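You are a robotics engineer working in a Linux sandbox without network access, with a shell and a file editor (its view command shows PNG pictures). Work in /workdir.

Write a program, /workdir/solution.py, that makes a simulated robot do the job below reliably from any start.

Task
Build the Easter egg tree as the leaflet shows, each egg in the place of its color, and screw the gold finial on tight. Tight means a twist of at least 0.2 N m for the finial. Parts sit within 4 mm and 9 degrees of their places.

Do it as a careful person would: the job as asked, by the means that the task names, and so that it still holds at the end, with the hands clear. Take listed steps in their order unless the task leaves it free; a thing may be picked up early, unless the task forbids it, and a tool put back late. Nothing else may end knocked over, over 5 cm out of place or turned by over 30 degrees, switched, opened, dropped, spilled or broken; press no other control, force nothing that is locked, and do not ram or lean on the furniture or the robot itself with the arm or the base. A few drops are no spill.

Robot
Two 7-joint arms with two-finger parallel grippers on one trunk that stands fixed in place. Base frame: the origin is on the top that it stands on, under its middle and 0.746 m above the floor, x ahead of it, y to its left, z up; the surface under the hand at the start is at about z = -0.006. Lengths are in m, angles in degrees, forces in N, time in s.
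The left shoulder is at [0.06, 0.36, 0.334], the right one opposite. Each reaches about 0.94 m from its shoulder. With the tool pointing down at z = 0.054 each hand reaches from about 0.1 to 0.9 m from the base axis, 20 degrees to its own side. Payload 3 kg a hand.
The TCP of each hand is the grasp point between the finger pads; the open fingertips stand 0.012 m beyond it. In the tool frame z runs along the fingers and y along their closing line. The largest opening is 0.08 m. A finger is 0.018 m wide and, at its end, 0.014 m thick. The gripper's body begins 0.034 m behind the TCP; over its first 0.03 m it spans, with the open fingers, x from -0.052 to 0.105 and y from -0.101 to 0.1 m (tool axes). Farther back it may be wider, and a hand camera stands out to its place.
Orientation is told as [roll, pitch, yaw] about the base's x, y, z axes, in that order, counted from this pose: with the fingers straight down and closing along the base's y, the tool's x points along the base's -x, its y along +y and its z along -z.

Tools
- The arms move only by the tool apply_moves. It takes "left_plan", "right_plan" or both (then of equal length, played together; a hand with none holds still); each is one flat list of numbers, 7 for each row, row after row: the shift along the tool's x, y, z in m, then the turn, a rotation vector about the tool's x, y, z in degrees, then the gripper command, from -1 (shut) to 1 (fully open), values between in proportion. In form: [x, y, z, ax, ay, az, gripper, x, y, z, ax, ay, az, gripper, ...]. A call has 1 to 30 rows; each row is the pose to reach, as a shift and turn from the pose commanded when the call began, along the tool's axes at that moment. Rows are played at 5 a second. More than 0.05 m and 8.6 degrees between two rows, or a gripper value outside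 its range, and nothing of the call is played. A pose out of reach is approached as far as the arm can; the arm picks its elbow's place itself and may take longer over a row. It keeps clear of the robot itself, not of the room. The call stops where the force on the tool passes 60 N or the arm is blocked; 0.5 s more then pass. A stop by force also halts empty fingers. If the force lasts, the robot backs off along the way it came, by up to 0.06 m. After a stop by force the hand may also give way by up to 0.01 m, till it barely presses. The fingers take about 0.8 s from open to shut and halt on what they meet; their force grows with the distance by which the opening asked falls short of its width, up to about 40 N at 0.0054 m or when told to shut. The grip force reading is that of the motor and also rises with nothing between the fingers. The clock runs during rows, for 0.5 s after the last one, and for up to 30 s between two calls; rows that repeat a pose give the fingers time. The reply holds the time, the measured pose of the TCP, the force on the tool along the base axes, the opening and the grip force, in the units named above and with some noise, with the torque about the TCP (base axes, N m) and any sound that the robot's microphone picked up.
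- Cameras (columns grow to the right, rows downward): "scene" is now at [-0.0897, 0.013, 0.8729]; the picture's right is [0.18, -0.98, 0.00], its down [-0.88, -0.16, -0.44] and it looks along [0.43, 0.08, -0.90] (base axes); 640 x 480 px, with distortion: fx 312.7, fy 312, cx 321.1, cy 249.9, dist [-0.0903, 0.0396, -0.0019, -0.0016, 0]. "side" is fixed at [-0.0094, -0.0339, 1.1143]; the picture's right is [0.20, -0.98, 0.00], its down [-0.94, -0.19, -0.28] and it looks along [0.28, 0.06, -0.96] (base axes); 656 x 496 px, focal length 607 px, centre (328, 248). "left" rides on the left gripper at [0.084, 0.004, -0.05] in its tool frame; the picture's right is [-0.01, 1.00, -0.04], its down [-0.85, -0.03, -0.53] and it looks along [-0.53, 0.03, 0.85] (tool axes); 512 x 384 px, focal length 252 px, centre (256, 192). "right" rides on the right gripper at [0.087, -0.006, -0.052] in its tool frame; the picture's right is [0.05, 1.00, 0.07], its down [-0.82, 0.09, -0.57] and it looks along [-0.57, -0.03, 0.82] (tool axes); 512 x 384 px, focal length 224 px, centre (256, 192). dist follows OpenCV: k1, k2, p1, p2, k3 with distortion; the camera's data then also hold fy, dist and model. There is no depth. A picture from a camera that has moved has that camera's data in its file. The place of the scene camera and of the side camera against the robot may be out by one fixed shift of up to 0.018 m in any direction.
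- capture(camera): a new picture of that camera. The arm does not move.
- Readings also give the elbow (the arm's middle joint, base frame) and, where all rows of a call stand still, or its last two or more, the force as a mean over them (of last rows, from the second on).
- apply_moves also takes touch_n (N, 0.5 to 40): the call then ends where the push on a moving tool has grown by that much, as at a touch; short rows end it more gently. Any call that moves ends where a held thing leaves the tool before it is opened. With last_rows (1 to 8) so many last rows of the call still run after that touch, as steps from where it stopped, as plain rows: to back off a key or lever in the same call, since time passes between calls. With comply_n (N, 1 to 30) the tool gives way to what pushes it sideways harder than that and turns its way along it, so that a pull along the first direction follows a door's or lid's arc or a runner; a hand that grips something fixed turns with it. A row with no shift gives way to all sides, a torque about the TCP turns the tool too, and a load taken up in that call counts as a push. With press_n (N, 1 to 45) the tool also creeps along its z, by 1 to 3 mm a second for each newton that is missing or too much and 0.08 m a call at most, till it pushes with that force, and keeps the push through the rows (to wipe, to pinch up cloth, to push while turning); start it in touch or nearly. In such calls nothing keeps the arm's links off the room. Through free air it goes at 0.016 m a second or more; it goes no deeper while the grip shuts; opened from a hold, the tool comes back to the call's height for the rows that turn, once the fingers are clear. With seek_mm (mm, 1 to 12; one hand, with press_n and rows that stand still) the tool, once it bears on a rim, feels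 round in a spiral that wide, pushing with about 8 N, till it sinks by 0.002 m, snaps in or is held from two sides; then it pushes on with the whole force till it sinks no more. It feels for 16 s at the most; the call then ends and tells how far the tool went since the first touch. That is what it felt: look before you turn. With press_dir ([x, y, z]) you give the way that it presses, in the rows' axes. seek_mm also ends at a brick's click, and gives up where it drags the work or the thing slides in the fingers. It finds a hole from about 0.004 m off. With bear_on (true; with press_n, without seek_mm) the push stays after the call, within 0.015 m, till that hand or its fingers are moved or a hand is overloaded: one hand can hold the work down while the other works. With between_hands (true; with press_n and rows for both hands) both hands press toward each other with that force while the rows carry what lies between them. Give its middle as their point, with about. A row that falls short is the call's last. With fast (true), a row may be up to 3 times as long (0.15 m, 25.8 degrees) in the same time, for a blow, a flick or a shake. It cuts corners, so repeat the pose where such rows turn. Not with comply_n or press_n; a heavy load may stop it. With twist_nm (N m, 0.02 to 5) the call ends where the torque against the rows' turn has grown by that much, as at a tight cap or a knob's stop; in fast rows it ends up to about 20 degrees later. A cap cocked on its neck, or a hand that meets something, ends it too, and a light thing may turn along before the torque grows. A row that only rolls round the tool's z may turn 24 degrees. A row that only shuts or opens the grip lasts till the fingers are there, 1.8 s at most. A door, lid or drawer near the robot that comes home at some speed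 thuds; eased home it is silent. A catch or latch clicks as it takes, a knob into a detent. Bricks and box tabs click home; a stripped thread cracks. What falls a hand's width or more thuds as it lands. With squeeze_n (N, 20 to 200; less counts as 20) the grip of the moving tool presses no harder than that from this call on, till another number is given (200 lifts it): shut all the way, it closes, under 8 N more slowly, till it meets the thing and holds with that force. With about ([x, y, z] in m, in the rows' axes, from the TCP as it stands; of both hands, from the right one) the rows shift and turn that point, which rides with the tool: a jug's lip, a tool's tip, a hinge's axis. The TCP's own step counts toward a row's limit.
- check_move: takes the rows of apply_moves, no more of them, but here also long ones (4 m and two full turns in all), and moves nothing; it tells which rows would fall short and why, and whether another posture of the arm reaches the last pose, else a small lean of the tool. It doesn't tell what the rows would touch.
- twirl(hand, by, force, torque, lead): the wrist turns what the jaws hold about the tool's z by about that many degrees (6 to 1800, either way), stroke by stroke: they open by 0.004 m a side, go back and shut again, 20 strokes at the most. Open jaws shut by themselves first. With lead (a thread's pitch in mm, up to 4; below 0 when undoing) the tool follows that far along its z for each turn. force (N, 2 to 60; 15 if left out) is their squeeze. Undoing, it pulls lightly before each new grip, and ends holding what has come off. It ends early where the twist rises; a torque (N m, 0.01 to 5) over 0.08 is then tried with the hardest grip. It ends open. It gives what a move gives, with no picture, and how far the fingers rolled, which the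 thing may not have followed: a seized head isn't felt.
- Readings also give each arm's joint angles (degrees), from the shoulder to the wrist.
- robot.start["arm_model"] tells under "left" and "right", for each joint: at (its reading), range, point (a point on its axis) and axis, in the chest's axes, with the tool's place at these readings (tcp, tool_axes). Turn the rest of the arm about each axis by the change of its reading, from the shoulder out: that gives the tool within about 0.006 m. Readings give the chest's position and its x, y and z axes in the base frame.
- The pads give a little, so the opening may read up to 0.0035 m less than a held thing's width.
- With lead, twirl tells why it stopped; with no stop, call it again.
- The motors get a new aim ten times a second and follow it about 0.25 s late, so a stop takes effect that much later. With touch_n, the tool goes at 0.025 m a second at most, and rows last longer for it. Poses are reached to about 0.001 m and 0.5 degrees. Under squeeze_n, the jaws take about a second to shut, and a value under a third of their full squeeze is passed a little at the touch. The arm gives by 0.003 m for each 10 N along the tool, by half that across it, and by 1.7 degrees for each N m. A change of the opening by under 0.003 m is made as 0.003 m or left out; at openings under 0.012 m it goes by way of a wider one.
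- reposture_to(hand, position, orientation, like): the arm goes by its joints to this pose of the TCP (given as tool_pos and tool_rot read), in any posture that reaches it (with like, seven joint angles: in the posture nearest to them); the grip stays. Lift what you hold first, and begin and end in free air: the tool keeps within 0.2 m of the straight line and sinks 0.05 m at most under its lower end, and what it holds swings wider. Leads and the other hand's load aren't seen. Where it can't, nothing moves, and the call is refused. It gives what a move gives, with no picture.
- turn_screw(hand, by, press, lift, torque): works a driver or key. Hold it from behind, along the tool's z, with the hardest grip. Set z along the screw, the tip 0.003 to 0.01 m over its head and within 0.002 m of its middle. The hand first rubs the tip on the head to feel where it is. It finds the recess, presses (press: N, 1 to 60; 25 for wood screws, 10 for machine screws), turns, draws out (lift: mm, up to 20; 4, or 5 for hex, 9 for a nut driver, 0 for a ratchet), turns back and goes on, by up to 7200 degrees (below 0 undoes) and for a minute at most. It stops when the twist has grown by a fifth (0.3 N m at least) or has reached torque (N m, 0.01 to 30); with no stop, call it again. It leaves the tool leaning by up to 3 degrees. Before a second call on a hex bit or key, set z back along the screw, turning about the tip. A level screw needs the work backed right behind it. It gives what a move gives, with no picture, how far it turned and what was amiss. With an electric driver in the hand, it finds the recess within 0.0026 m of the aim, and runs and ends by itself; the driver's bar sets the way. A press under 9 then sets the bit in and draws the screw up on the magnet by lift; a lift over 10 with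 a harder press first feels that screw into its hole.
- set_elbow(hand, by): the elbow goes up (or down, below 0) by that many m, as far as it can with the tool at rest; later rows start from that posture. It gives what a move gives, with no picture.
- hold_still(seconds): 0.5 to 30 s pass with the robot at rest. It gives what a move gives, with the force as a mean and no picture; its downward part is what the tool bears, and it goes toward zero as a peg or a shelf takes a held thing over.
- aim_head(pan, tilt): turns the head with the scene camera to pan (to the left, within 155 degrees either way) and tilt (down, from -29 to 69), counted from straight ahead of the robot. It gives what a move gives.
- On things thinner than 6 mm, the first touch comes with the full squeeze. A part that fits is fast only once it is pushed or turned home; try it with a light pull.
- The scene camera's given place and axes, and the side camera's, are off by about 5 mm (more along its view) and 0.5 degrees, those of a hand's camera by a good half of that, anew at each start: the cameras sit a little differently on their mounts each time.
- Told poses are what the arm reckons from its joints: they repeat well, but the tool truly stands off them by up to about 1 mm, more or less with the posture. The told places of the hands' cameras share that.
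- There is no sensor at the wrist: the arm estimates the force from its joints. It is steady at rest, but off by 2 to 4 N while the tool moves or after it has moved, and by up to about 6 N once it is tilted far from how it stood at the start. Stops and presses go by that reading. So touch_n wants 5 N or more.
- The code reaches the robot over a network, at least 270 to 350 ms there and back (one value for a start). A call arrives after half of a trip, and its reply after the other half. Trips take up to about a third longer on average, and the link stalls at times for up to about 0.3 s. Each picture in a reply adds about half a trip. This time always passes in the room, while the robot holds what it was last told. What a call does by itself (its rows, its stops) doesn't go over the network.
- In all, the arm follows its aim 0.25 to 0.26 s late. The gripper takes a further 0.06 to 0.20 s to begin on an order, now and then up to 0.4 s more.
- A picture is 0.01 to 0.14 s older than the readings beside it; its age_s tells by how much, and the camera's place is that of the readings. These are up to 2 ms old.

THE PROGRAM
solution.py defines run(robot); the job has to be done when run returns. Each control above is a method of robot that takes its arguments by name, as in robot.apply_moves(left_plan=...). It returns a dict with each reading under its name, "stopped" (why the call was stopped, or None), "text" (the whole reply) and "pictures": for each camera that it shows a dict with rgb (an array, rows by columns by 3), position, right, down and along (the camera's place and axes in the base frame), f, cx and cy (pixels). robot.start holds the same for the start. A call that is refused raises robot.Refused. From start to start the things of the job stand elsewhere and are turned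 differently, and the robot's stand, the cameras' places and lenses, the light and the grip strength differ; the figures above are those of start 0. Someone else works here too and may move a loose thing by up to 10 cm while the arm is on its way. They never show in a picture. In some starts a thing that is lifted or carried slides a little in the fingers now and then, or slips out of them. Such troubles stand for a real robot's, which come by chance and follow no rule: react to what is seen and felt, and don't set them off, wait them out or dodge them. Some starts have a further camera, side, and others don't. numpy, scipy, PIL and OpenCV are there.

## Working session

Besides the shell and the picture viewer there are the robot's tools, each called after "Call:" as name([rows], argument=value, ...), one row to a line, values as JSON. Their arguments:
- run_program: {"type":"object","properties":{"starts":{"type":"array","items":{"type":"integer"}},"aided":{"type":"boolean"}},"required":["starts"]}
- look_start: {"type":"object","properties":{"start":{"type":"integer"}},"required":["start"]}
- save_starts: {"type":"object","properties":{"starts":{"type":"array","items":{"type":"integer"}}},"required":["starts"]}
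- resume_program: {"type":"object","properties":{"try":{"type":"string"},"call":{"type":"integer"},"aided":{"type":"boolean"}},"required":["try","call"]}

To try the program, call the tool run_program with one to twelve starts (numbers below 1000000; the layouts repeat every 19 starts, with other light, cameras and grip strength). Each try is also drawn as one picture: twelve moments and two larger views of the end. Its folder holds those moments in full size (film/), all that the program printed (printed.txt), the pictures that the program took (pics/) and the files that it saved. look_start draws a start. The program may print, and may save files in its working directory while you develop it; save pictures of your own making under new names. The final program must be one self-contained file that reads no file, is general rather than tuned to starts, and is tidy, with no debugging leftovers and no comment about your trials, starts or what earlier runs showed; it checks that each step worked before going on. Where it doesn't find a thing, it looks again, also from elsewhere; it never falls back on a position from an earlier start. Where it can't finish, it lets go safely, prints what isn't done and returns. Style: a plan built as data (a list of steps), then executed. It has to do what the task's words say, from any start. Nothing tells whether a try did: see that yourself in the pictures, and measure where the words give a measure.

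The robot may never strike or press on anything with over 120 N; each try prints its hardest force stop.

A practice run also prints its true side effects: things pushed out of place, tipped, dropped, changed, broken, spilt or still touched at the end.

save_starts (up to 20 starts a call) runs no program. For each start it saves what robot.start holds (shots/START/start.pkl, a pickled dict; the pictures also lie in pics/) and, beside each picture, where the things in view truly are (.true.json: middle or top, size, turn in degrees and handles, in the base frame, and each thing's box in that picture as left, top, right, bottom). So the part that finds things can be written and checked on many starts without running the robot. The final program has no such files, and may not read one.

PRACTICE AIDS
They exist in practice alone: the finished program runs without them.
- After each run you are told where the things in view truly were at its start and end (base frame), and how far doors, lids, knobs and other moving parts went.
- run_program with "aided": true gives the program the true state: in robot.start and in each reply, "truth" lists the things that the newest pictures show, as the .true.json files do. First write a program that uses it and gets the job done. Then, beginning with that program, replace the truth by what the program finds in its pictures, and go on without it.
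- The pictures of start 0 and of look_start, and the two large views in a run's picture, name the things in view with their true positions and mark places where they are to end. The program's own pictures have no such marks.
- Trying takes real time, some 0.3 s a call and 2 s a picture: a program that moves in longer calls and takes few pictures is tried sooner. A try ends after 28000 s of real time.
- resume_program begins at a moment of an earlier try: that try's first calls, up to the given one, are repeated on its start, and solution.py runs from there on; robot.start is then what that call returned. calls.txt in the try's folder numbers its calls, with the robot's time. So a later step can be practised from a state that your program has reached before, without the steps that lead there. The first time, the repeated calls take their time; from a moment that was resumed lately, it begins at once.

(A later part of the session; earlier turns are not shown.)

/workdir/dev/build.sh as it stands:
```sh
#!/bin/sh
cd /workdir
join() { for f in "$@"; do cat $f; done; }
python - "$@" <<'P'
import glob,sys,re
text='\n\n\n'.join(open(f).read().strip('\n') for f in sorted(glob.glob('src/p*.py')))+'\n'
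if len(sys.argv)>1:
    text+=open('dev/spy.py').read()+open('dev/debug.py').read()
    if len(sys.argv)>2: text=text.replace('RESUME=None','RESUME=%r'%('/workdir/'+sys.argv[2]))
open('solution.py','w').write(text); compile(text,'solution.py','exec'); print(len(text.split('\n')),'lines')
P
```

```bash
cd /workdir && cat src/p0_head.py src/p1_arm.py
```

```text
"""Builds the Easter egg tree that the leaflet shows."""
import functools
import heapq
import itertools
from contextlib import contextmanager
from dataclasses import dataclass, field

import cv2
import numpy as np
from scipy.interpolate import CubicSpline
from scipy.optimize import least_squares, linear_sum_assignment
from scipy.sparse.csgraph import dijkstra
from scipy.spatial.distance import cdist
from scipy.spatial.transform import Rotation

MM = 0.001
EX, EY, EZ = np.eye(3)
SIDES = ("left", "right")


class Trouble(Exception):
    """A step did not work as it was meant to."""


# ---------------------------------------------------------------- geometry

def unit(v):
    return np.asarray(v, float) / (length(v)[..., None] + 1e-12)


def length(v):
    return np.sqrt(np.einsum("...i,...i->...", v, v))


def turn(axis, degrees):
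    return Rotation.from_rotvec(unit(axis) * np.radians(degrees)).as_matrix()


def rotvec(matrix):
    return Rotation.from_matrix(matrix).as_rotvec()


def angle_between(a, b):
    return float(np.degrees(np.arccos(np.clip(unit(a) @ unit(b), -1, 1))))


def swing(a, b):
    """The smallest rotation that takes direction a to direction b."""
    axis = np.cross(a, b)
    if length(axis) < 1e-9:
        axis = np.cross(a, EX if abs(unit(a)[0]) < 0.9 else EY)
    return turn(axis, angle_between(a, b))


def heading(v):
    return float(np.degrees(np.arctan2(v[1], v[0])))


def level(degrees):
    """The horizontal direction with this heading."""
    return turn(EZ, degrees)[:, 0]


def wrap(degrees, period=360.0):
    return (degrees + period / 2) % period - period / 2


class Pose:
    """A rigid placement: the axes as the columns of R, and the origin p."""

    def __init__(self, R=None, p=(0, 0, 0)):
        self.R = np.eye(3) if R is None else np.asarray(R, float)
        self.p = np.array(p, float)

    def __matmul__(self, other):
        return Pose(self.R @ other.R, self.R @ other.p + self.p)

    def __call__(self, points):
        return np.asarray(points, float) @ self.R.T + self.p

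    def local(self, points):
        return (np.asarray(points, float) - self.p) @ self.R

    def shifted(self, by):
        return Pose(self.R, self.p + by)

    def nudged(self, six):
        """Shifted and turned along its own axes (m, then radians)."""
        return self @ Pose(Rotation.from_rotvec(six[3:6]).as_matrix(), six[:3])

    def turned_about(self, point, rotation):
        return Pose(rotation @ self.R, point + rotation @ (self.p - point))

    def angle_to(self, other):
        return float(np.degrees(length(rotvec(self.R.T @ other.R))))

    def toward(self, other, share):
        step = self.inv @ other
        return self.nudged(np.r_[step.p, rotvec(step.R)] * share)

    @property
    def inv(self):
        return Pose(self.R.T, -self.R.T @ self.p)

    @property
    def x(self):
        return self.R[:, 0]

    @property
    def y(self):
        return self.R[:, 1]

    @property
    def z(self):
        return self.R[:, 2]


DOWN = np.diag([-1.0, 1.0, -1.0])


def tool_axes(yaw, tilt=0.0):
    """Fingers down, the camera looking along yaw; a positive tilt raises the camera."""
    return turn(EZ, yaw) @ turn(EY, tilt) @ DOWN


def told_tool(reply, side):
    angles = reply[side + "_tool_rot"]
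    return Pose(Rotation.from_euler("xyz", angles, degrees=True).as_matrix() @ DOWN, reply[side + "_tool_pos"])


def told_camera(data):
    axes = np.stack([data["right"], data["down"], data["along"]], 1)
    return Pose(Rotation.from_matrix(axes).as_matrix(), data["position"])


# ---------------------------------------------------------------- obstacles

def chain(a, b, radius, spacing=None):
    """Balls (x, y, z, radius) strung from a to b."""
    a, b = np.asarray(a, float), np.asarray(b, float)
    count = int(np.ceil(length(b - a) / (spacing or radius))) + 1
    return np.c_[np.linspace(a, b, count), np.full(count, radius)]


def placed(pose, balls):
    return np.c_[pose(balls[:, :3]), balls[:, 3]]


def swollen(balls, by):
    return balls + (0, 0, 0, by)


class Box:
    SIGNS = np.array(list(itertools.product((-1, 1), repeat=3)))

    def __init__(self, low, high, pose=None):
        pose = (pose or Pose()) @ Pose(p=np.add(low, high) / 2)
        half = np.abs(np.subtract(high, low)) / 2
        self.corners = pose(self.SIGNS * half)
        self.slabs = np.column_stack([pose.R.T, pose.p @ pose.R, half])


def box_gap(boxes, points):
    """Distance of each point from the nearest of the boxes."""
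    slabs = np.vstack([np.zeros((0, 5))] + [box.slabs for box in boxes])
    flat = points.reshape(-1, 3)
    over = (np.abs(slabs[:, :3] @ flat.T - slabs[:, 3:4]) - slabs[:, 4:]).reshape(len(boxes), 3, len(flat))
    gaps = np.sqrt((np.maximum(over, 0) ** 2).sum(1)) + np.minimum(over.max(1), 0)
    return gaps.min(0, initial=1).reshape(points.shape[:-1])


NO_BALLS = np.zeros((0, 4))


class Obstacles:
    def __init__(self, boxes=(), balls=()):
        self.boxes = list(boxes)
        self.balls = np.vstack([NO_BALLS, *balls])

    def __add__(self, other):
        return Obstacles(self.boxes + other.boxes, [self.balls, other.balls])

    def near(self, points, reach):
        flat = points.reshape(-1, 3)
        span = reach + self.balls[:, 3:]
        return self.balls[((self.balls[:, :3] > flat.min(0) - span) & (self.balls[:, :3] < flat.max(0) + span)).all(1)]

    def gap(self, points, reach=0.15):
        """Distance of each point from the nearest obstacle."""
        gap, balls = box_gap(self.boxes, points), self.near(points, reach)
        if len(balls):
            apart = cdist(balls[:, :3], points.reshape(-1, 3))
            apart -= balls[:, 3:]
            gap = np.minimum(gap, apart.min(0).reshape(gap.shape))
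        return gap


# ---------------------------------------------------------------- the robot's shape

def about(axis, angles):
    """Rotations about the y (1) or z (2) axis, one for each angle."""
    i, j = (2, 0) if axis == 1 else (0, 1)
    R = np.zeros((len(angles), 3, 3))
    R[:, axis, axis] = 1
    R[:, i, i] = R[:, j, j] = np.cos(angles)
    R[:, j, i] = np.sin(angles)
    R[:, i, j] = -R[:, j, i]
    return R


class Linkage:
    """One arm's kinematics and bulk. The left arm is the right one's mirror image."""

    CAPSULES = (  # link, one end, other end, radius; in the axes of the link
        (0, (0, -0.075, 0), (0, 0.075, 0), 0.058),
        (1, (0, 0, 0.05), (0, 0, 0.27), 0.062),
        (2, (0, -0.056, 0), (0, 0.056, 0), 0.058),
        (2, (-0.05, -0.03, 0.04), (-0.0825, 0, 0.17), 0.06),
        (3, (0, 0.04, -0.2), (0, 0.085, -0.12), 0.042),
        (3, (0, 0.088, -0.09), (0, 0.085, -0.04), 0.046),
        (3, (0, 0, 0), (0, 0.08, 0), 0.053),
        (4, (-0.088, 0, -0.038), (-0.088, 0, 0.07), 0.048),
    )
    SHOULDER_BALLS, WRIST_BALLS = 6, 7

    def __init__(self, start, side):
        model = start["arm_model"][side]
        points = np.array(model["point"])
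        self.mirror = np.diag([1.0, 1.0 if side == "right" else -1.0, 1.0])
        self.low, self.high = np.radians(model["range"]).T
        self.shoulder = points[0] + start["chest position"]
        self.upper = length(points[2] - points[1])
        self.crank = length(points[3] - points[2])
        self.fore = np.sqrt(length(points[4] - points[3]) ** 2 - self.crank ** 2)
        reach = np.array(model["tcp"]) - points[4]
        along = abs(reach @ unit(model["axis"][6]))
        self.wrist_to_tool = np.array([-np.sqrt(reach @ reach - along ** 2), 0, along])
        self.bulk = [(link, chain(a, b, radius, 0.045)) for link, a, b, radius in self.CAPSULES]
        self.radii = np.concatenate([balls[:, 3] for _, balls in self.bulk])
        self.owners = np.concatenate([np.full(len(balls), link) for link, balls in self.bulk])
        foot = self.shoulder * [1, 1, 0]
        self.column = np.vstack([chain(foot, self.shoulder, 0.062, 0.03), chain(foot, foot + 0.06 * EZ, 0.076, 0.03),
                                 chain(foot + [-0.04, 0, 0.03], foot + [-0.08, 0, 0.03], 0.095)])

    def links(self, q):
        """Axes and origins of the links and the tool, for the right arm and from its shoulder."""
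        q = np.atleast_2d(q)
        zero = np.zeros((len(q), 3))
        first = about(2, q[:, 0])
        upper = first @ about(1, q[:, 1]) @ about(2, q[:, 2])
        elbow = upper @ [self.crank, 0, self.upper]
        lower = upper @ about(1, q[:, 3])
        wrist = elbow + lower @ [-self.crank, 0, self.fore]
        fore = lower @ about(2, q[:, 4])
        last = fore @ about(1, q[:, 5])
        return [(first, zero), (upper, zero), (lower, elbow), (fore, wrist), (last, wrist),
                (last @ about(2, q[:, 6]), wrist + last @ self.wrist_to_tool)]

    def tools(self, q):
        R, p = self.links(q)[-1]
        return self.mirror @ R @ self.mirror, p @ self.mirror + self.shoulder

    def tool(self, q):
        R, p = self.tools(q)
        return Pose(R[0], p[0])

    def centres(self, q):
        links = self.links(q)
        found = [links[k][1][:, None] + balls[:, :3] @ links[k][0].transpose(0, 2, 1) for k, balls in self.bulk]
        return np.concatenate(found, 1) @ self.mirror + self.shoulder

    def fold_gap(self, centres):
        """Room between the shoulder and the forearm."""
        shoulder, forearm = self.owners == 0, self.owners >= 3
        apart = length(centres[:, shoulder, None] - centres[:, None, forearm])
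        return (apart - self.radii[shoulder, None] - self.radii[forearm]).min((1, 2))

    def slack(self, q):
        """Degrees left to the nearest joint limit."""
        return np.degrees(np.minimum(q - self.low, self.high - q).min(-1))

    def solutions(self, pose):
        """All postures that reach a pose, sampled along the last joint."""
        q7 = np.tile(np.arange(self.low[6], self.high[6], np.radians(0.75)), 2)
        last = self.mirror @ pose.R @ self.mirror @ about(2, -q7)
        wrist = (pose.p - self.shoulder) @ self.mirror - last @ self.wrist_to_tool
        a, b = np.hypot(self.upper, self.crank), np.hypot(self.fore, self.crank)
        with np.errstate(invalid="ignore", divide="ignore"):
            q4 = np.arccos(((wrist ** 2).sum(1) - a * a - b * b) / (2 * a * b))
            q4 += np.arctan2(self.crank, self.upper) + np.arctan2(self.crank, self.fore)
            u = -(about(1, -q4) @ [self.crank, 0, self.upper] + [-self.crank, 0, self.fore])
            v = -np.einsum("nji,nj->ni", last, wrist)
            spread = np.arccos(u[:, 2] / np.hypot(v[:, 0], v[:, 2])) * np.repeat([1, -1], len(q7) // 2)
        q6 = wrap(np.arctan2(-v[:, 0], v[:, 2]) + spread, 2 * np.pi)
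        q5 = np.arctan2(0, u[:, 0]) - np.arctan2(v[:, 1], v[:, 0] * np.cos(q6) + v[:, 2] * np.sin(q6))
        upper = last @ about(1, -q6) @ about(2, -q5) @ about(1, -q4)
        found = []
        for sign in (1, -1):
            q1 = np.arctan2(sign * upper[:, 1, 2], sign * upper[:, 0, 2])
            q2 = sign * np.arccos(np.clip(upper[:, 2, 2], -1, 1))
            q3 = np.arctan2(sign * upper[:, 2, 1], -sign * upper[:, 2, 0])
            found.append(np.stack([q1, q2, q3, q4, wrap(q5, 2 * np.pi), q6, q7], 1))
        q = np.vstack(found)
        q = q[np.isfinite(q).all(1)]
        return q[self.slack(q) > 1.5]

    def follow(self, q, pose):
        """The postures that least joint motion leads to from each q, and whether they get there."""
        R, p = self.mirror @ pose.R @ self.mirror, (pose.p - self.shoulder) @ self.mirror
        for _ in range(4):
            first, upper, lower, fore, last, tool = self.links(q)
            error = np.c_[p - tool[1], 0.5 * np.cross(tool[0], R[None], axis=1).sum(2)]
            axes = np.stack([first[0][..., 2], first[0][..., 1], upper[0][..., 2], lower[0][..., 1],
                             fore[0][..., 2], fore[0][..., 1], last[0][..., 2]], 1)
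            pivots = np.stack([first[1]] * 3 + [lower[1], fore[1], fore[1], tool[1]], 1)
            JT = np.concatenate([np.cross(axes, tool[1][:, None] - pivots), axes], 2)
            q = q + (JT @ np.linalg.solve(JT.transpose(0, 2, 1) @ JT + 1e-5 * np.eye(6), error[..., None]))[..., 0]
        return q, np.abs(error).max(1) < 1e-3


class Hand:
    """The gripper with its camera, as boxes in the tool's axes."""

    def __init__(self, camera, side):
        root, cube = np.array([0.022, 0, -0.088]), camera([0, 0, -0.014])
        grip_side = 1 if side == "right" else -1
        self.body = [
            Box((-0.022, -0.103, -0.1), (0.022, 0.103, -0.034)),
            Box((-0.053, -0.019, -0.082), (-0.02, 0.019, -0.044)),
            Box((-0.034, -0.034, -0.11), (0.034, 0.034, -0.08)),
            Box((-0.026, 0, -0.15), (0.026, 0.1 * grip_side, -0.1)),
            Box((-0.016, -0.016, -0.03), (0.016, 0.016, 0.001), camera),
            Box((-0.007, -0.007, 0), (0.007, 0.007, length(cube - root)), Pose(swing(EZ, cube - root), root)),
        ]
        self.balls = np.vstack([chain((0, -0.08, -0.065), (0, 0.08, -0.065), 0.045), chain((-0.035, 0, -0.062), cube, 0.028),
                                chain((0, -0.04, -0.01), (0, 0.04, -0.01), 0.03)])

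    @staticmethod
    @functools.cache
    def fingers(opening):
        shapes = ((0.009, 0, 0.0145, -0.007, 0.012), (0.009, 0.003, 0.02, -0.017, -0.007),
                  (0.0105, 0.009, 0.028, -0.034, -0.017))
        return [Box((-wide, sign * (opening / 2 + inner), back), (wide, sign * (opening / 2 + outer), front))
                for wide, inner, outer, back, front in shapes for sign in (-1, 1)]

    @staticmethod
    def gap(boxes, R, p, obstacles, reach):
        """Clearance of these boxes at each of the tool's poses."""
        corners = np.vstack([box.corners for box in boxes])
        gap = box_gap(obstacles.boxes, p[:, None] + corners @ R.transpose(0, 2, 1)).min(1)
        balls = obstacles.near(p, reach)
        offsets = balls[:, :3] - p[:, None]
        pose, ball = np.nonzero(length(offsets) - balls[:, 3] < reach)
        if len(pose):
            local = np.einsum("nj,nji->ni", offsets[pose, ball], R[pose])
            np.minimum.at(gap, pose, box_gap(boxes, local) - balls[ball, 3])
        return gap

    def body_gap(self, R, p, obstacles):
        return self.gap(self.body, R, p, obstacles, 0.21)

    def finger_gap(self, R, p, obstacles, opening):
        return self.gap(self.fingers(opening), R, p, obstacles, 0.12)


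def stacked(poses):
    return np.array([pose.R for pose in poses]), np.array([pose.p for pose in poses])


def densify(poses, step=0.02, degrees=8.0):
    dense = [poses[0]]
    for a, b in zip(poses, poses[1:]):
        count = max(1, int(np.ceil(max(length(b.p - a.p) / step, a.angle_to(b) / degrees))))
        dense += [a.toward(b, k / count) for k in range(1, count + 1)]
    return dense


# ---------------------------------------------------------------- one arm in motion

FULL_OPENING = 0.08
TRUNK = np.vstack([chain((0, 0, -0.01), (0, 0, 0.03), 0.054, 0.01), chain((-0.01, 0, 0.05), (-0.01, 0, 0.3), 0.05, 0.02),
< truncated lines 382-397 >
..." else 6, -30, 0, 148, 0, 62, 0])
        self.parked = self.staying = False
        self.trail, self.failures = [], []
        self.read(robot.start)
        self.aim = self.tool
        self.grip = self.width

    # -- readings

    def read(self, reply):
        self.reply = reply
        self.tool = told_tool(reply, self.side)
        self.q = np.radians(reply[self.side + "_joint angles"])
        self.width = reply[self.side + "_grip_width"]

    def ask(self, control, **arguments):
        """Calls a control and takes in its readings. After a stop, both tools aim at where they are."""
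        reply = getattr(self.robot, control)(**arguments)
        for arm in self, self.other:
            arm.read(reply)
            if reply["stopped"]:
                arm.aim = arm.tool

    def bulk(self):
        """Balls round the arm where it is to be while the other one works."""
        q = self.q if self.staying else self.rest
        return np.vstack([np.c_[self.linkage.centres(q)[0], self.linkage.radii], self.linkage.column,
                          placed(self.linkage.tool(q), np.vstack([self.hand.balls, self.load]))])

    # -- planning

    def robot_obstacles(self):
        return Obstacles(balls=[TRUNK, swollen(self.other.bulk(), 0.02)])

    def arm_gap(self, q, obstacles):
        centres, radii = self.linkage.centres(q), self.linkage.radii
        first, last = Linkage.SHOULDER_BALLS, -Linkage.WRIST_BALLS
        gap = ((obstacles + self.robot_obstacles()).gap(centres[:, first:]) - radii[first:]).min(1)
        own = Obstacles(balls=[swollen(self.linkage.column, 0.02)]).gap(centres[:, last:]) - radii[last:]
        return np.minimum.reduce([gap, own.min(1), self.linkage.fold_gap(centres)])

    def hand_gaps(self, R, p, obstacles, opening, load=NO_BALLS):
        """Clearances of the hand's body, its fingers and its load at each pose, less what the robot keeps from itself."""
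        robot = np.vstack([self.other.bulk(), self.linkage.column])
        wide, close = (obstacles + Obstacles(balls=[swollen(TRUNK, margin - 0.014), swollen(robot, margin)])
                       for margin in (0.028, 0.014))
        carried = np.ones(len(p))
        if len(load):
            carried = (close.gap(p[:, None] + load[:, :3] @ R.transpose(0, 2, 1), 0.06) - load[:, 3]).min(1)
        return np.c_[self.hand.body_gap(R, p, wide), self.hand.finger_gap(R, p, close, opening), carried]

    def misgivings(self, R, p):
        """The cost of poses like those at which things have gone wrong before."""
        count = np.zeros(len(p))
        for pose in self.failures:
            count += (length(p - pose.p) < 0.012) & ((R * pose.R).sum((1, 2)) > 1 + 2 * np.cos(np.radians(22)))
        return np.where(count > 1, np.inf, 2.5 * count)

    def awkwardness(self, q):
        degrees = np.degrees(q)
        cramped = np.maximum(0, 1 - self.linkage.slack(q) / 12) + np.maximum(0, degrees[:, 5] - 125) / 8
        twisted = (degrees[:, 2] / 90) ** 2 + (degrees[:, 4] / 140) ** 2 + ((degrees[:, 0] - 25) / 150) ** 2
        return 2 * cramped + twisted + 0.1 * np.abs(q - self.q).max(1)

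    def postures(self, pose, count=8):
        """A varied handful of the least awkward postures for a pose."""
        q = self.linkage.solutions(pose)
        q = q[np.argsort(self.awkwardness(q))]
        chosen = []
        while len(q) and len(chosen) < count:
            chosen.append(q[0])
            q = q[np.abs(q - q[0]).max(1) > np.radians(20)]
        return np.array(chosen).reshape(-1, 7)

    def posture_for(self, poses, obstacles):
        """(cost, posture at the first pose) from which the arm can go through all poses, or None."""
        first = self.postures(poses[0])
        if not len(first):
            return None
        q, fine, trail = first, np.ones(len(first), bool), [first]
        for pose in densify(poses, 0.05, 15)[1:]:
            q, arrived = self.linkage.follow(q, pose)
            fine &= arrived & (self.linkage.slack(q) > 1.5)
            trail.append(q)
        if not fine.any():
            return None
        trail = np.array(trail)[:, fine]
        gap = self.arm_gap(trail.reshape(-1, 7), obstacles).reshape(len(trail), -1).min(0)
        cost = self.awkwardness(trail.reshape(-1, 7)).reshape(len(trail), -1).max(0) + np.maximum(0, 0.05 - gap) * 40
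        cost[gap < 0.012] = np.inf
        best = np.argmin(cost)
        return (cost[best], trail[0, best]) if np.isfinite(cost[best]) else None

    def gaps(self, q, obstacles):
        """Clearances of the arm, the hand's body, the fingers and the load, in each posture."""
        hand = self.hand_gaps(*self.linkage.tools(q), obstacles, self.width, self.load)
        return np.c_[self.arm_gap(q, obstacles), hand]

    # -- moving

    def travel(self, goal):
        """Goes to a posture through free air; the other arm makes room first."""
        if not self.other.staying:
            self.other.park()
        self.parked = False
        for q in Route(self, goal, self.surroundings()).find():
            self.trail = self.trail[-8:] + [q]
            self.sweep_to(q)

    def park(self):
        if not self.parked:
            stayed, self.other.staying = self.other.staying, True
            try:
                self.travel(self.rest)
            finally:
                self.other.staying = stayed
            self.parked = True

    def sweep_to(self, goal, depth=0):
        """One straight move of the joints, halved where the robot would refuse it or correct the tool's way or lean."""
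        axes, places = self.linkage.tools(np.linspace(self.q, goal, 15))
        strays = length(places - np.linspace(places[0], places[-1], 15)).max() > 0.13
        dips = places[:, 2].min() < places[[0, -1], 2].min() - 0.03
        sways = length(axes[:, 2] - unit(np.linspace(axes[0, 2], axes[-1, 2], 15))).max() > (0.05 if len(self.load) else 0.12)
        if depth >= 3 or not (strays or dips or sways):
            pose = self.linkage.tool(goal)
            angles = Rotation.from_matrix(pose.R @ DOWN).as_euler("xyz", degrees=True)
            try:
                self.ask("reposture_to", hand=self.side, position=pose.p.tolist(), orientation=angles.tolist(),
                         like=np.degrees(goal).tolist())
                return self.arrive(pose)
            except self.robot.Refused:
                if depth >= 3:
                    return self.move(*map(Pose, axes[2::2], places[2::2]))
        for part in ((self.q + goal) / 2, goal):
            self.sweep_to(part, depth + 1)

    def arrive(self, pose):
        self.check_load()
        if self.reply["stopped"] or length(self.tool.p - pose.p) > 4 * MM or self.tool.angle_to(pose) > 2:
            self.aim = self.tool
            raise Trouble(f"the {self.side} arm did not arrive: {self.reply['stopped'] or 'it fell short'}")
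        self.aim = pose

    def play(self, poses, **options):
        """Plays one row for each pose; tells whether the call was stopped or fell short."""
        command = float(np.clip(2 * self.grip / FULL_OPENING - 1, -1, 1))
        for k in range(0, len(poses), 30):
            steps = [self.aim.inv @ pose for pose in poses[k:k + 30]]
            rows = np.array([[*step.p, *np.degrees(rotvec(step.R)), command] for step in steps]).round(7)
            rows[:, 5] = np.unwrap(rows[:, 5], period=360)
            try:
                self.ask("apply_moves", **{self.side + "_plan": rows.ravel().tolist()}, **options)
            except self.robot.Refused as refusal:
                raise Trouble(f"the {self.side} arm would not move: {refusal}") from None
            halted = self.reply["stopped"] or "out of reach" in self.reply["text"]
            self.aim = self.tool if halted else poses[k:k + 30][-1]
            self.check_load()
            if halted:
                return True
        return False

    def check_load(self):
        if len(self.load) and "left the tool" in self.reply["text"]:
            self.width = self.robot.hold_still(seconds=1)[self.side + "_grip_width"]
        if len(self.load) and self.width < 7 * MM:
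            self.load, self.aim = NO_BALLS, self.tool
            raise Trouble(f"the part has left the {self.side} hand")

    def move(self, *poses, step=0.03):
        """Straight moves of the tool through free air."""
        self.play(densify([self.aim, *poses], step)[1:])
        self.arrive(poses[-1])

    def trim(self, pose):
        """Makes up for what the tool is still short of a pose, unless something is in its way."""
        for _ in range(2):
            if length(pose.p - self.tool.p) > 0.35 * MM or self.tool.angle_to(pose) > 0.6:
                self.play([self.aim @ self.tool.inv @ pose])
            if length(self.reply[self.side + "_contact_force"]) > 9:
                self.play([self.tool])
                return

    def feel(self, goal, touch=6.0, step=0.005):
        """A slow straight move that ends at a touch; tells whether it did. A touch counts when it repeats."""
        for attempt in range(5):
            before = self.tool.p
            if not self.play(densify([self.aim, goal], step, 3)[1:], touch_n=touch):
                return False
            if attempt and length(self.tool.p - before) < 1.2 * MM:
                break
        return True

    def open_to(self, width):
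        self.grip = width
        self.play([self.aim])

    def shut(self, squeeze):
        self.grip = 0.0
        self.play([self.aim], squeeze_n=squeeze)

    def roll_room(self, sense):
        """By how many degrees the wrist can still roll clockwise (1) or back (-1)."""
        limit = self.linkage.high[6] if sense != self.sign else self.linkage.low[6]
        return max(np.degrees(abs(limit - self.q[6])) - 35, 1)

    def roll(self, centre, degrees, advance=0.0, pace=20.0, **options):
        """Rolls the tool about its own direction through a centre; gives the degrees that it has rolled."""
        start, before = self.aim, self.q[6]
        shares = np.linspace(0, 1, int(np.ceil(abs(degrees) / pace)) + 1)[1:]
        poses = [start.turned_about(centre, turn(start.z, share * degrees)).shifted(share * advance * start.z) for share in shares]
        return -self.sign * np.degrees(self.q[6] - before) if self.play(poses, **options) else degrees

    def twist(self):
        """The torque against a clockwise roll."""
        return -self.tool.z @ self.reply[self.side + "_wrist_torque"]


def fixed_parts(arms):
    return np.vstack([TRUNK] + [arm.linkage.column for arm in arms])


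class Route:
    """Finds postures to pass through, by straight moves of the joints, from an arm's present posture to a goal."""

    WANTED = np.array([0.03, 0.022, 0.022, 0.018])  # clearances of the arm, the hand's body, the fingers and the load
    CHECKS = np.array([28, 28, 24, 24, 10, 12, 7])  # for each radian of each joint

    def __init__(self, arm, goal, obstacles):
        self.arm, self.linkage, self.obstacles, self.ends = arm, arm.linkage, obstacles, np.array([arm.q, goal])
        self.at_ends, self.caution = arm.gaps(self.ends, obstacles) - 2 * MM, 1.0

    def find(self):
        for self.caution in 1.0, 0.4, 0.15:
            postures = [self.ends[1]] if self.passable(*self.ends) else self.by_stopovers() or self.by_groping()
            if postures:
                return postures
        raise Trouble(f"no clear way for the {self.arm.side} arm")

    def clear(self, q):
        """Which postures have room enough; less will do near ends that are tight themselves."""
        away = np.abs(q[:, None] - self.ends).max(2)
        needed = np.minimum(self.caution * self.WANTED, (self.at_ends + self.caution * 0.03 * away[..., None]).min(1))
        return (self.arm.gaps(q, self.obstacles) >= needed).all(1)

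    def line(self, a, b):
        return np.linspace(a, b, int(np.abs(b - a) @ self.CHECKS) + 3)

    def passable(self, a, b):
        q = self.line(a, b)
        return self.clear(q[2::5]).all() and self.clear(q).all()

    def stopovers(self):
        """Postures that the arm has come by, and others above and between the ends."""
        found = list(self.arm.trail)
        for q in np.linspace(*self.ends, 5):
            pose = self.linkage.tool(q)
            for shift in ((0, 0, 0.05), (0, 0, 0.12), (-0.07, 0, 0.05), (0.06, 0, 0.1), (-0.09, 0, -0.04),
                          (0, 0, 0.29 - pose.p[2]), -0.08 * pose.z):
                options = self.linkage.solutions(pose.shifted(shift))
                if len(options):
                    found.append(options[np.argmin(length(options - q))])
            found += [np.r_[np.radians([swung, -25, 0, 143, 0, 62]), q[6]] for swung in (10, 40)]
        return np.array(found)

    def by_stopovers(self):
        extra = self.stopovers()
        nodes = np.vstack([self.ends, extra[self.clear(extra)]])
        places, proven = self.linkage.tools(nodes)[1], set()
        cost = np.abs(nodes[:, None] - nodes).max(2) + 3 * length(places[:, None] - places) + 0.3
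        for _ in range(150):
            _, before = dijkstra(cost, indices=0, return_predecessors=True)
            if before[1] < 0:
                break
            path = [1]
            while path[0]:
                path.insert(0, int(before[path[0]]))
            for edge in zip(path, path[1:]):
                if edge not in proven and not self.passable(nodes[edge[0]], nodes[edge[1]]):
                    cost[edge] = cost[edge[::-1]] = 0
                    break
                proven.add(edge)
            else:
                return list(nodes[path[1:]])
        return None

    def by_groping(self):
        """Grows trails of clear moves from both ends till two of them meet."""
        low = np.maximum(self.ends.min(0) - 0.8, self.linkage.low + 0.05)
        high = np.minimum(self.ends.max(0) + 0.8, self.linkage.high - 0.05)
        trails = [[[end]] for end in self.ends]
        for k, target in enumerate(np.random.default_rng(0).uniform(low, high, (2500, 7))):
            if self.grow(trails[k % 2], target, 14) and self.grow(trails[1 - k % 2], trails[k % 2][-1][-1], None):
                out, back = trails[0][-1], trails[1][-1]
                if np.allclose(out[-1], back[-1]):
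                    return self.shortened(out + back[-2::-1])
        return None

    def grow(self, trails, target, steps):
        """Extends the nearest trail toward a target; tells whether it got anywhere."""
        trail = trails[np.argmin(np.abs([trail[-1] for trail in trails] - target) @ self.CHECKS)]
        q = self.line(trail[-1], target)[1:steps]
        free = np.cumprod(self.clear(q)).sum()
        if free:
            trails.append(trail + [q[free - 1]])
        return free > 0

    def shortened(self, trail):
        postures = []
        while len(trail) > 1:
            trail = trail[next(k for k in range(len(trail) - 1, 0, -1) if k == 1 or self.passable(trail[0], trail[k])):]
            postures.append(trail[0])
        return postures
```

```bash
cd /workdir && awk '/==== STEP screw/{on=1} on{print} /The finial takes/{on=0}' runs/039_start58/log.txt | sed 's/, /,/g' | cut -c1-150 | tail -42; awk '/==== STEP screw/{on=1} on{print} /The finial takes/{on=0}' runs/039_start63/log.txt | sed 's/, /,/g' | cut -c1-170 | sed -n 18,62p
```

```text
348 593.8 apply l [0.4201,0.0438,0.2094] [-0.1,-0.2,128.6] F [1.2,-0.4,-0.9] -0.04 w 0.0394  
349 597.5 apply l [0.4203,0.044,0.2094] [0.0,-0.1,43.2] F [0.2,0.5,1.2] -0.13 w 0.0394  
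350 598.9 apply l [0.4201,0.044,0.2094] [0.0,-0.1,42.8] F [-0.1,1.2,1.3] -0.13 w 0.0277  
351 604.4 apply l [0.4201,0.044,0.2087] [-0.1,0.0,145.2] F [1.5,0.0,0.3] -0.02 w 0.0277  
352 605.6 apply l [0.4202,0.0439,0.2087] [0.0,0.0,137.1] F [0.7,0.3,0.3] -0.08 w 0.0277  
353 606.7 apply l [0.4201,0.044,0.2087] [-0.1,0.0,133.2] F [1.3,0.3,0.3] -0.07 w 0.0276  
354 607.8 apply l [0.4203,0.044,0.2086] [0.0,0.0,129.0] F [0.9,-0.2,0.4] -0.06 w 0.0276  
355 609.0 apply l [0.4195,0.0441,0.2086] [0.0,-0.1,129.0] F [0.3,0.1,0.7] -0.03 w 0.0396  
356 612.7 apply l [0.4202,0.0442,0.2083] [0.1,0.0,43.3] F [0.5,0.1,1.2] -0.11 w 0.0396  
357 614.2 apply l [0.4202,0.0445,0.2083] [0.0,0.0,42.9] F [0.0,0.9,0.9] -0.13 w 0.0278  
358 618.5 apply l [0.4201,0.0446,0.2076] [0.0,0.1,145.3] F [1.2,-0.5,0.9] -0.09 w 0.0278  
359 619.7 apply l [0.4202,0.0445,0.2076] [0.0,0.0,137.5] F [0.9,0.4,0.7] 0.06 w 0.0278  
360 620.7 apply l [0.4203,0.0439,0.2076] [-0.1,0.0,133.5] F [1.7,2.4,0.6] 0.03 w 0.0278  
361 621.8 apply l [0.4203,0.0447,0.2072] [0.0,0.1,129.5] F [1.8,0.8,1.1] 0.0 w 0.0278  
362 623.0 apply l [0.4204,0.0444,0.2074] [0.0,0.1,129.1] F [1.6,-0.4,1.2] -0.06 w 0.0398  
363 626.7 apply l [0.4205,0.0437,0.208] [0.0,-0.3,43.6] F [2.2,0.1,-0.2] -0.1 w 0.0398  
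364 628.1 apply l [0.4203,0.0438,0.2079] [0.0,-0.2,43.2] F [1.3,1.0,-0.1] -0.08 w 0.0278  
365 632.0 apply l [0.4206,0.0442,0.207] [-0.1,-0.1,144.8] F [2.7,-0.8,0.9] 0.01 w 0.0278  
366 633.2 apply l [0.4207,0.0441,0.2069] [0.0,-0.2,136.7] F [2.5,-1.6,1.5] -0.05 w 0.0278  
367 634.3 apply l [0.4206,0.0441,0.2069] [0.0,-0.1,132.6] F [2.5,-0.5,0.5] -0.06 w 0.0278  
368 635.4 apply l [0.4206,0.0441,0.2069] [0.0,-0.2,129.0] F [1.8,-0.8,0.1] 0.03 w 0.0278  
369 636.6 apply l [0.4206,0.0441,0.2068] [0.0,-0.2,129.0] F [1.6,-0.8,0.1] 0.03 w 0.0398  
370 640.2 apply l [0.4204,0.0444,0.2071] [0.1,-0.1,43.1] F [0.2,0.3,0.2] 0.0 w 0.0398  
371 641.7 apply l [0.4203,0.0445,0.2071] [0.1,-0.1,42.8] F [-0.4,0.9,0.2] 0.02 w 0.0277  
372 645.4 apply l [0.42,0.0444,0.2062] [0.0,-0.1,-175.4] F [0.6,0.0,0.1] -0.14 w 0.0277  ['stopped in row 12 (left hand): the torque grew by the amoun
373 646.7 apply l [0.4202,0.0444,0.2062] [0.0,0.0,177.5] F [-0.7,-0.6,2.3] 0.22 w 0.0277  
374 647.7 apply l [0.4202,0.0444,0.2062] [0.0,0.0,173.7] F [0.0,-1.0,1.2] 0.16 w 0.0277  
375 648.8 apply l [0.4203,0.0444,0.2062] [0.1,0.0,169.7] F [1.5,-1.3,1.8] 0.32 w 0.0277  
376 650.0 apply l [0.4202,0.0444,0.2061] [0.1,0.0,169.1] F [0.8,-0.4,2.0] -0.05 w 0.0396  
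377 651.0 apply l [0.4204,0.0434,0.2063] [0.1,-0.1,169.1] F [0.5,0.2,1.8] -0.08 w 0.0396  
378 652.3 apply l [0.4203,0.0442,0.2062] [0.1,0.0,169.1] F [0.8,1.0,2.1] -0.09 w 0.0277  
379 653.5 apply l [0.4205,0.0442,0.2062] [0.1,-0.1,161.8] F [-0.5,0.2,2.3] 0.17 w 0.0277  
380 654.6 apply l [0.4205,0.0442,0.2062] [0.1,-0.1,157.9] F [0.5,0.2,2.2] 0.37 w 0.0277  
381 655.6 apply l [0.4205,0.0442,0.2061] [0.1,-0.1,153.7] F [0.6,-0.1,1.3] 0.37 w 0.0277  
382 656.9 apply l [0.4205,0.0442,0.2061] [0.1,-0.1,153.1] F [0.0,0.5,1.5] -0.02 w 0.0396  
383 660.5 apply l [0.4204,0.0434,0.2059] [0.1,0.1,43.3] F [0.0,-0.8,-0.5] -0.03 w 0.0396  
384 661.9 apply l [0.4203,0.0436,0.2058] [0.1,0.2,43.2] F [-1.6,-0.4,0.0] -0.01 w 0.0276  
385 663.1 apply l [0.4204,0.0438,0.2058] [0.1,0.1,35.8] F [0.9,-1.1,-0.8] 0.28 w 0.0276  
386 664.3 apply l [0.4204,0.0438,0.2058] [0.1,0.1,32.1] F [1.9,-0.5,-0.8] 0.39 w 0.0276  
387 665.3 apply l [0.4204,0.0438,0.2058] [0.1,0.1,27.8] F [1.3,-0.6,-0.6] 0.32 w 0.0276  
388 667.0 apply l [0.4204,0.0438,0.2057] [0.1,0.1,27.2] F [1.5,-0.4,-0.6] -0.11 w 0.0396  
PRINT The finial takes 0.43 N m after 4.5 turns.
    fit finial sup 0.89 n 72 d [-0.5,0.3,0.3] 1.0
299 527.7 apply l [0.237,-0.1729,0.0366] [-0.1,0.1,-107.1] F [-1.7,0.3,0.9] 0.02 w 0.042  
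300 529.2 apply l [0.2367,-0.1731,0.0227] [-0.1,0.1,-107.0] F [-1.0,1.0,-0.2] 0.04 w 0.042  
301 capture left #84
    fit green egg sup 0.71 n 222 d [-0.7,0.1,0.9] 0.8
    fit yellow egg sup 0.81 n 35 d [1.5,1.6,-2.0] 0.3
    fit finial sup 0.72 n 121 d [0.2,-0.2,0.3] 1.4
302 530.8 apply l [0.2369,-0.173,0.0228] [0.1,-0.4,-106.0] F [-1.5,0.3,-0.4] -0.08 w 0.042  
303 532.5 apply l [0.237,-0.1729,0.0226] [0.1,-0.4,-106.0] F [-1.5,0.4,-0.2] -0.07 w 0.0268  
304 534.4 apply l [0.2366,-0.1729,0.0917] [-0.1,0.1,-107.0] F [-2.2,-0.3,0.8] -0.13 w 0.0268  
305 536.0 repos l [0.2395,-0.0979,0.0864] [0.0,-0.3,-106.3] F [-1.5,0.5,0.0] 0.02 w 0.0268 [36,20,29,138,-23,26,-22] 
306 capture left #85
    in hand True sup 0.57/0.61 d [0.5,-0.3,-0.5] [0.0,-0.3,0.1]  0.2s
  seat [239.8,-99.0,22.1] goal [239.0,-100.7,21.1]
307 538.6 apply l [0.2398,-0.0995,0.0361] [0.4,-0.1,-106.3] F [-2.2,0.4,-1.5] 0.13 w 0.0268  
308 539.7 apply l [0.2401,-0.0984,0.0356] [-0.3,0.2,-105.7] F [-1.4,0.2,-0.7] -0.09 w 0.0268  
309 540.8 apply l [0.2396,-0.0989,0.0367] [0.4,-0.1,-106.3] F [-1.3,0.2,-0.1] 0.03 w 0.0268  
310 543.6 apply l [0.2395,-0.0987,0.0226] [0.3,-0.1,-106.3] F [-0.9,1.8,1.3] -0.03 w 0.0268  ['touch']
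311 545.1 apply l [0.2397,-0.0989,0.0226] [0.3,-0.1,-106.3] F [-0.4,1.0,0.3] 0.01 w 0.0268  ['touch']
312 546.4 apply l [0.2397,-0.0989,0.0225] [0.3,-0.1,-106.3] F [-0.4,1.1,0.4] 0.0 w 0.0416  
313 548.3 apply l [0.2397,-0.0993,0.0833] [0.4,-0.1,-106.3] F [-1.4,-0.8,-0.1] 0.02 w 0.0416  
314 capture left #86
  to_take finial  None 0.1s
  to_take finial  (0.62,'left',[238.8,-98.2,23.2],'tilt -5') 0.3s
  to_take finial  (0.62,'left',[238.8,-98.2,23.2],'tilt -5') 0.3s
  to_take finial ghost (0.74,'left',[239.0,-100.7,28.0],'tilt 0') 0.1s
  to_take finial  (6.63,'right',[238.8,-98.2,23.2],'tilt -20') 5.1s
315 556.0 apply r [0.437,-0.3202,0.3341] [0.0,0.1,5.9] F [0.5,-0.7,0.3] 0.05 w 0.0428  
316 557.6 repos l [0.2995,-0.1002,0.183] [0.4,-0.2,-106.3] F [-1.2,0.3,-0.3] -0.01 w 0.0416 [27,9,36,133,-9,39,-38] 
317 560.6 repos l [0.4363,0.4113,0.334] [0.1,0.2,7.9] F [-1.8,0.1,-1.6] 0.0 w 0.0416 [-8,-30,0,148,0,62,0] 
318 563.3 repos r [0.3668,-0.1831,0.2103] [6.3,5.3,98.2] F [0.4,0.0,0.5] 0.03 w 0.0428 [26,-18,5,157,-1,50,-66] 
319 565.9 repos r [0.2262,-0.1248,0.1075] [12.7,-8.9,-170.4] F [0.9,0.5,0.5] -0.1 w 0.0428 [47,-8,9,166,-2,37,-133] 
320 568.3 repos r [0.2386,-0.0983,0.0919] [0.1,-20.1,-107.2] F [-0.4,1.0,0.8] -0.05 w 0.0428 [48,2,9,158,-9,40,-188] 
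321 capture right #87
    fit blue egg sup 0.69 n 167 d [-1.0,1.2,1.4] 0.7
    fit green egg sup 0.82 n 113 d [-0.7,1.5,1.1] 0.6
    fit yellow egg sup 0.84 n 131 d [-0.9,1.5,0.6] 0.6
    fit finial sup 0.83 n 79 d [-0.1,0.5,-0.0] 0.3
322 572.2 apply r [0.239,-0.0979,0.0375] [0.2,-20.1,-107.3] F [-1.0,0.6,0.6] 0.05 w 0.0428  
323 573.8 apply r [0.239,-0.0971,0.0231] [0.2,-20.1,-106.9] F [-0.2,0.0,1.8] -0.05 w 0.0428  
324 capture right #88
    fit green egg sup 0.73 n 64 d [-0.5,-0.4,0.3] 0.1
    fit finial sup 0.77 n 94 d [0.1,-0.4,-0.8] 2.7
325 575.4 apply r [0.2387,-0.0974,0.0219] [-0.3,-20.2,-104.3] F [-0.4,-0.5,1.2] 0.0 w 0.0428  
326 576.6 apply r [0.2387,-0.0987,0.0233] [0.2,-20.1,-104.5] F [-0.5,-0.2,0.8] -0.03 w 0.0428  
```

```bash
cd /workdir && (OMP_NUM_THREADS=1 timeout 500 python -m dev.fake 1 2>&1 | tail -4); dev/build.sh debug && rm -rf runs/034* runs/035*
```

```text
set the green egg on the shortest branch 184
   to_take green egg 2 0.9 0.8
look the tree over 185
1 185s calls 385 short 0 {'aside': 5, 'worst': [('f', 7.1)], 'grope': [(3, 0)], 'held': 3.8} []
2480 lines
```

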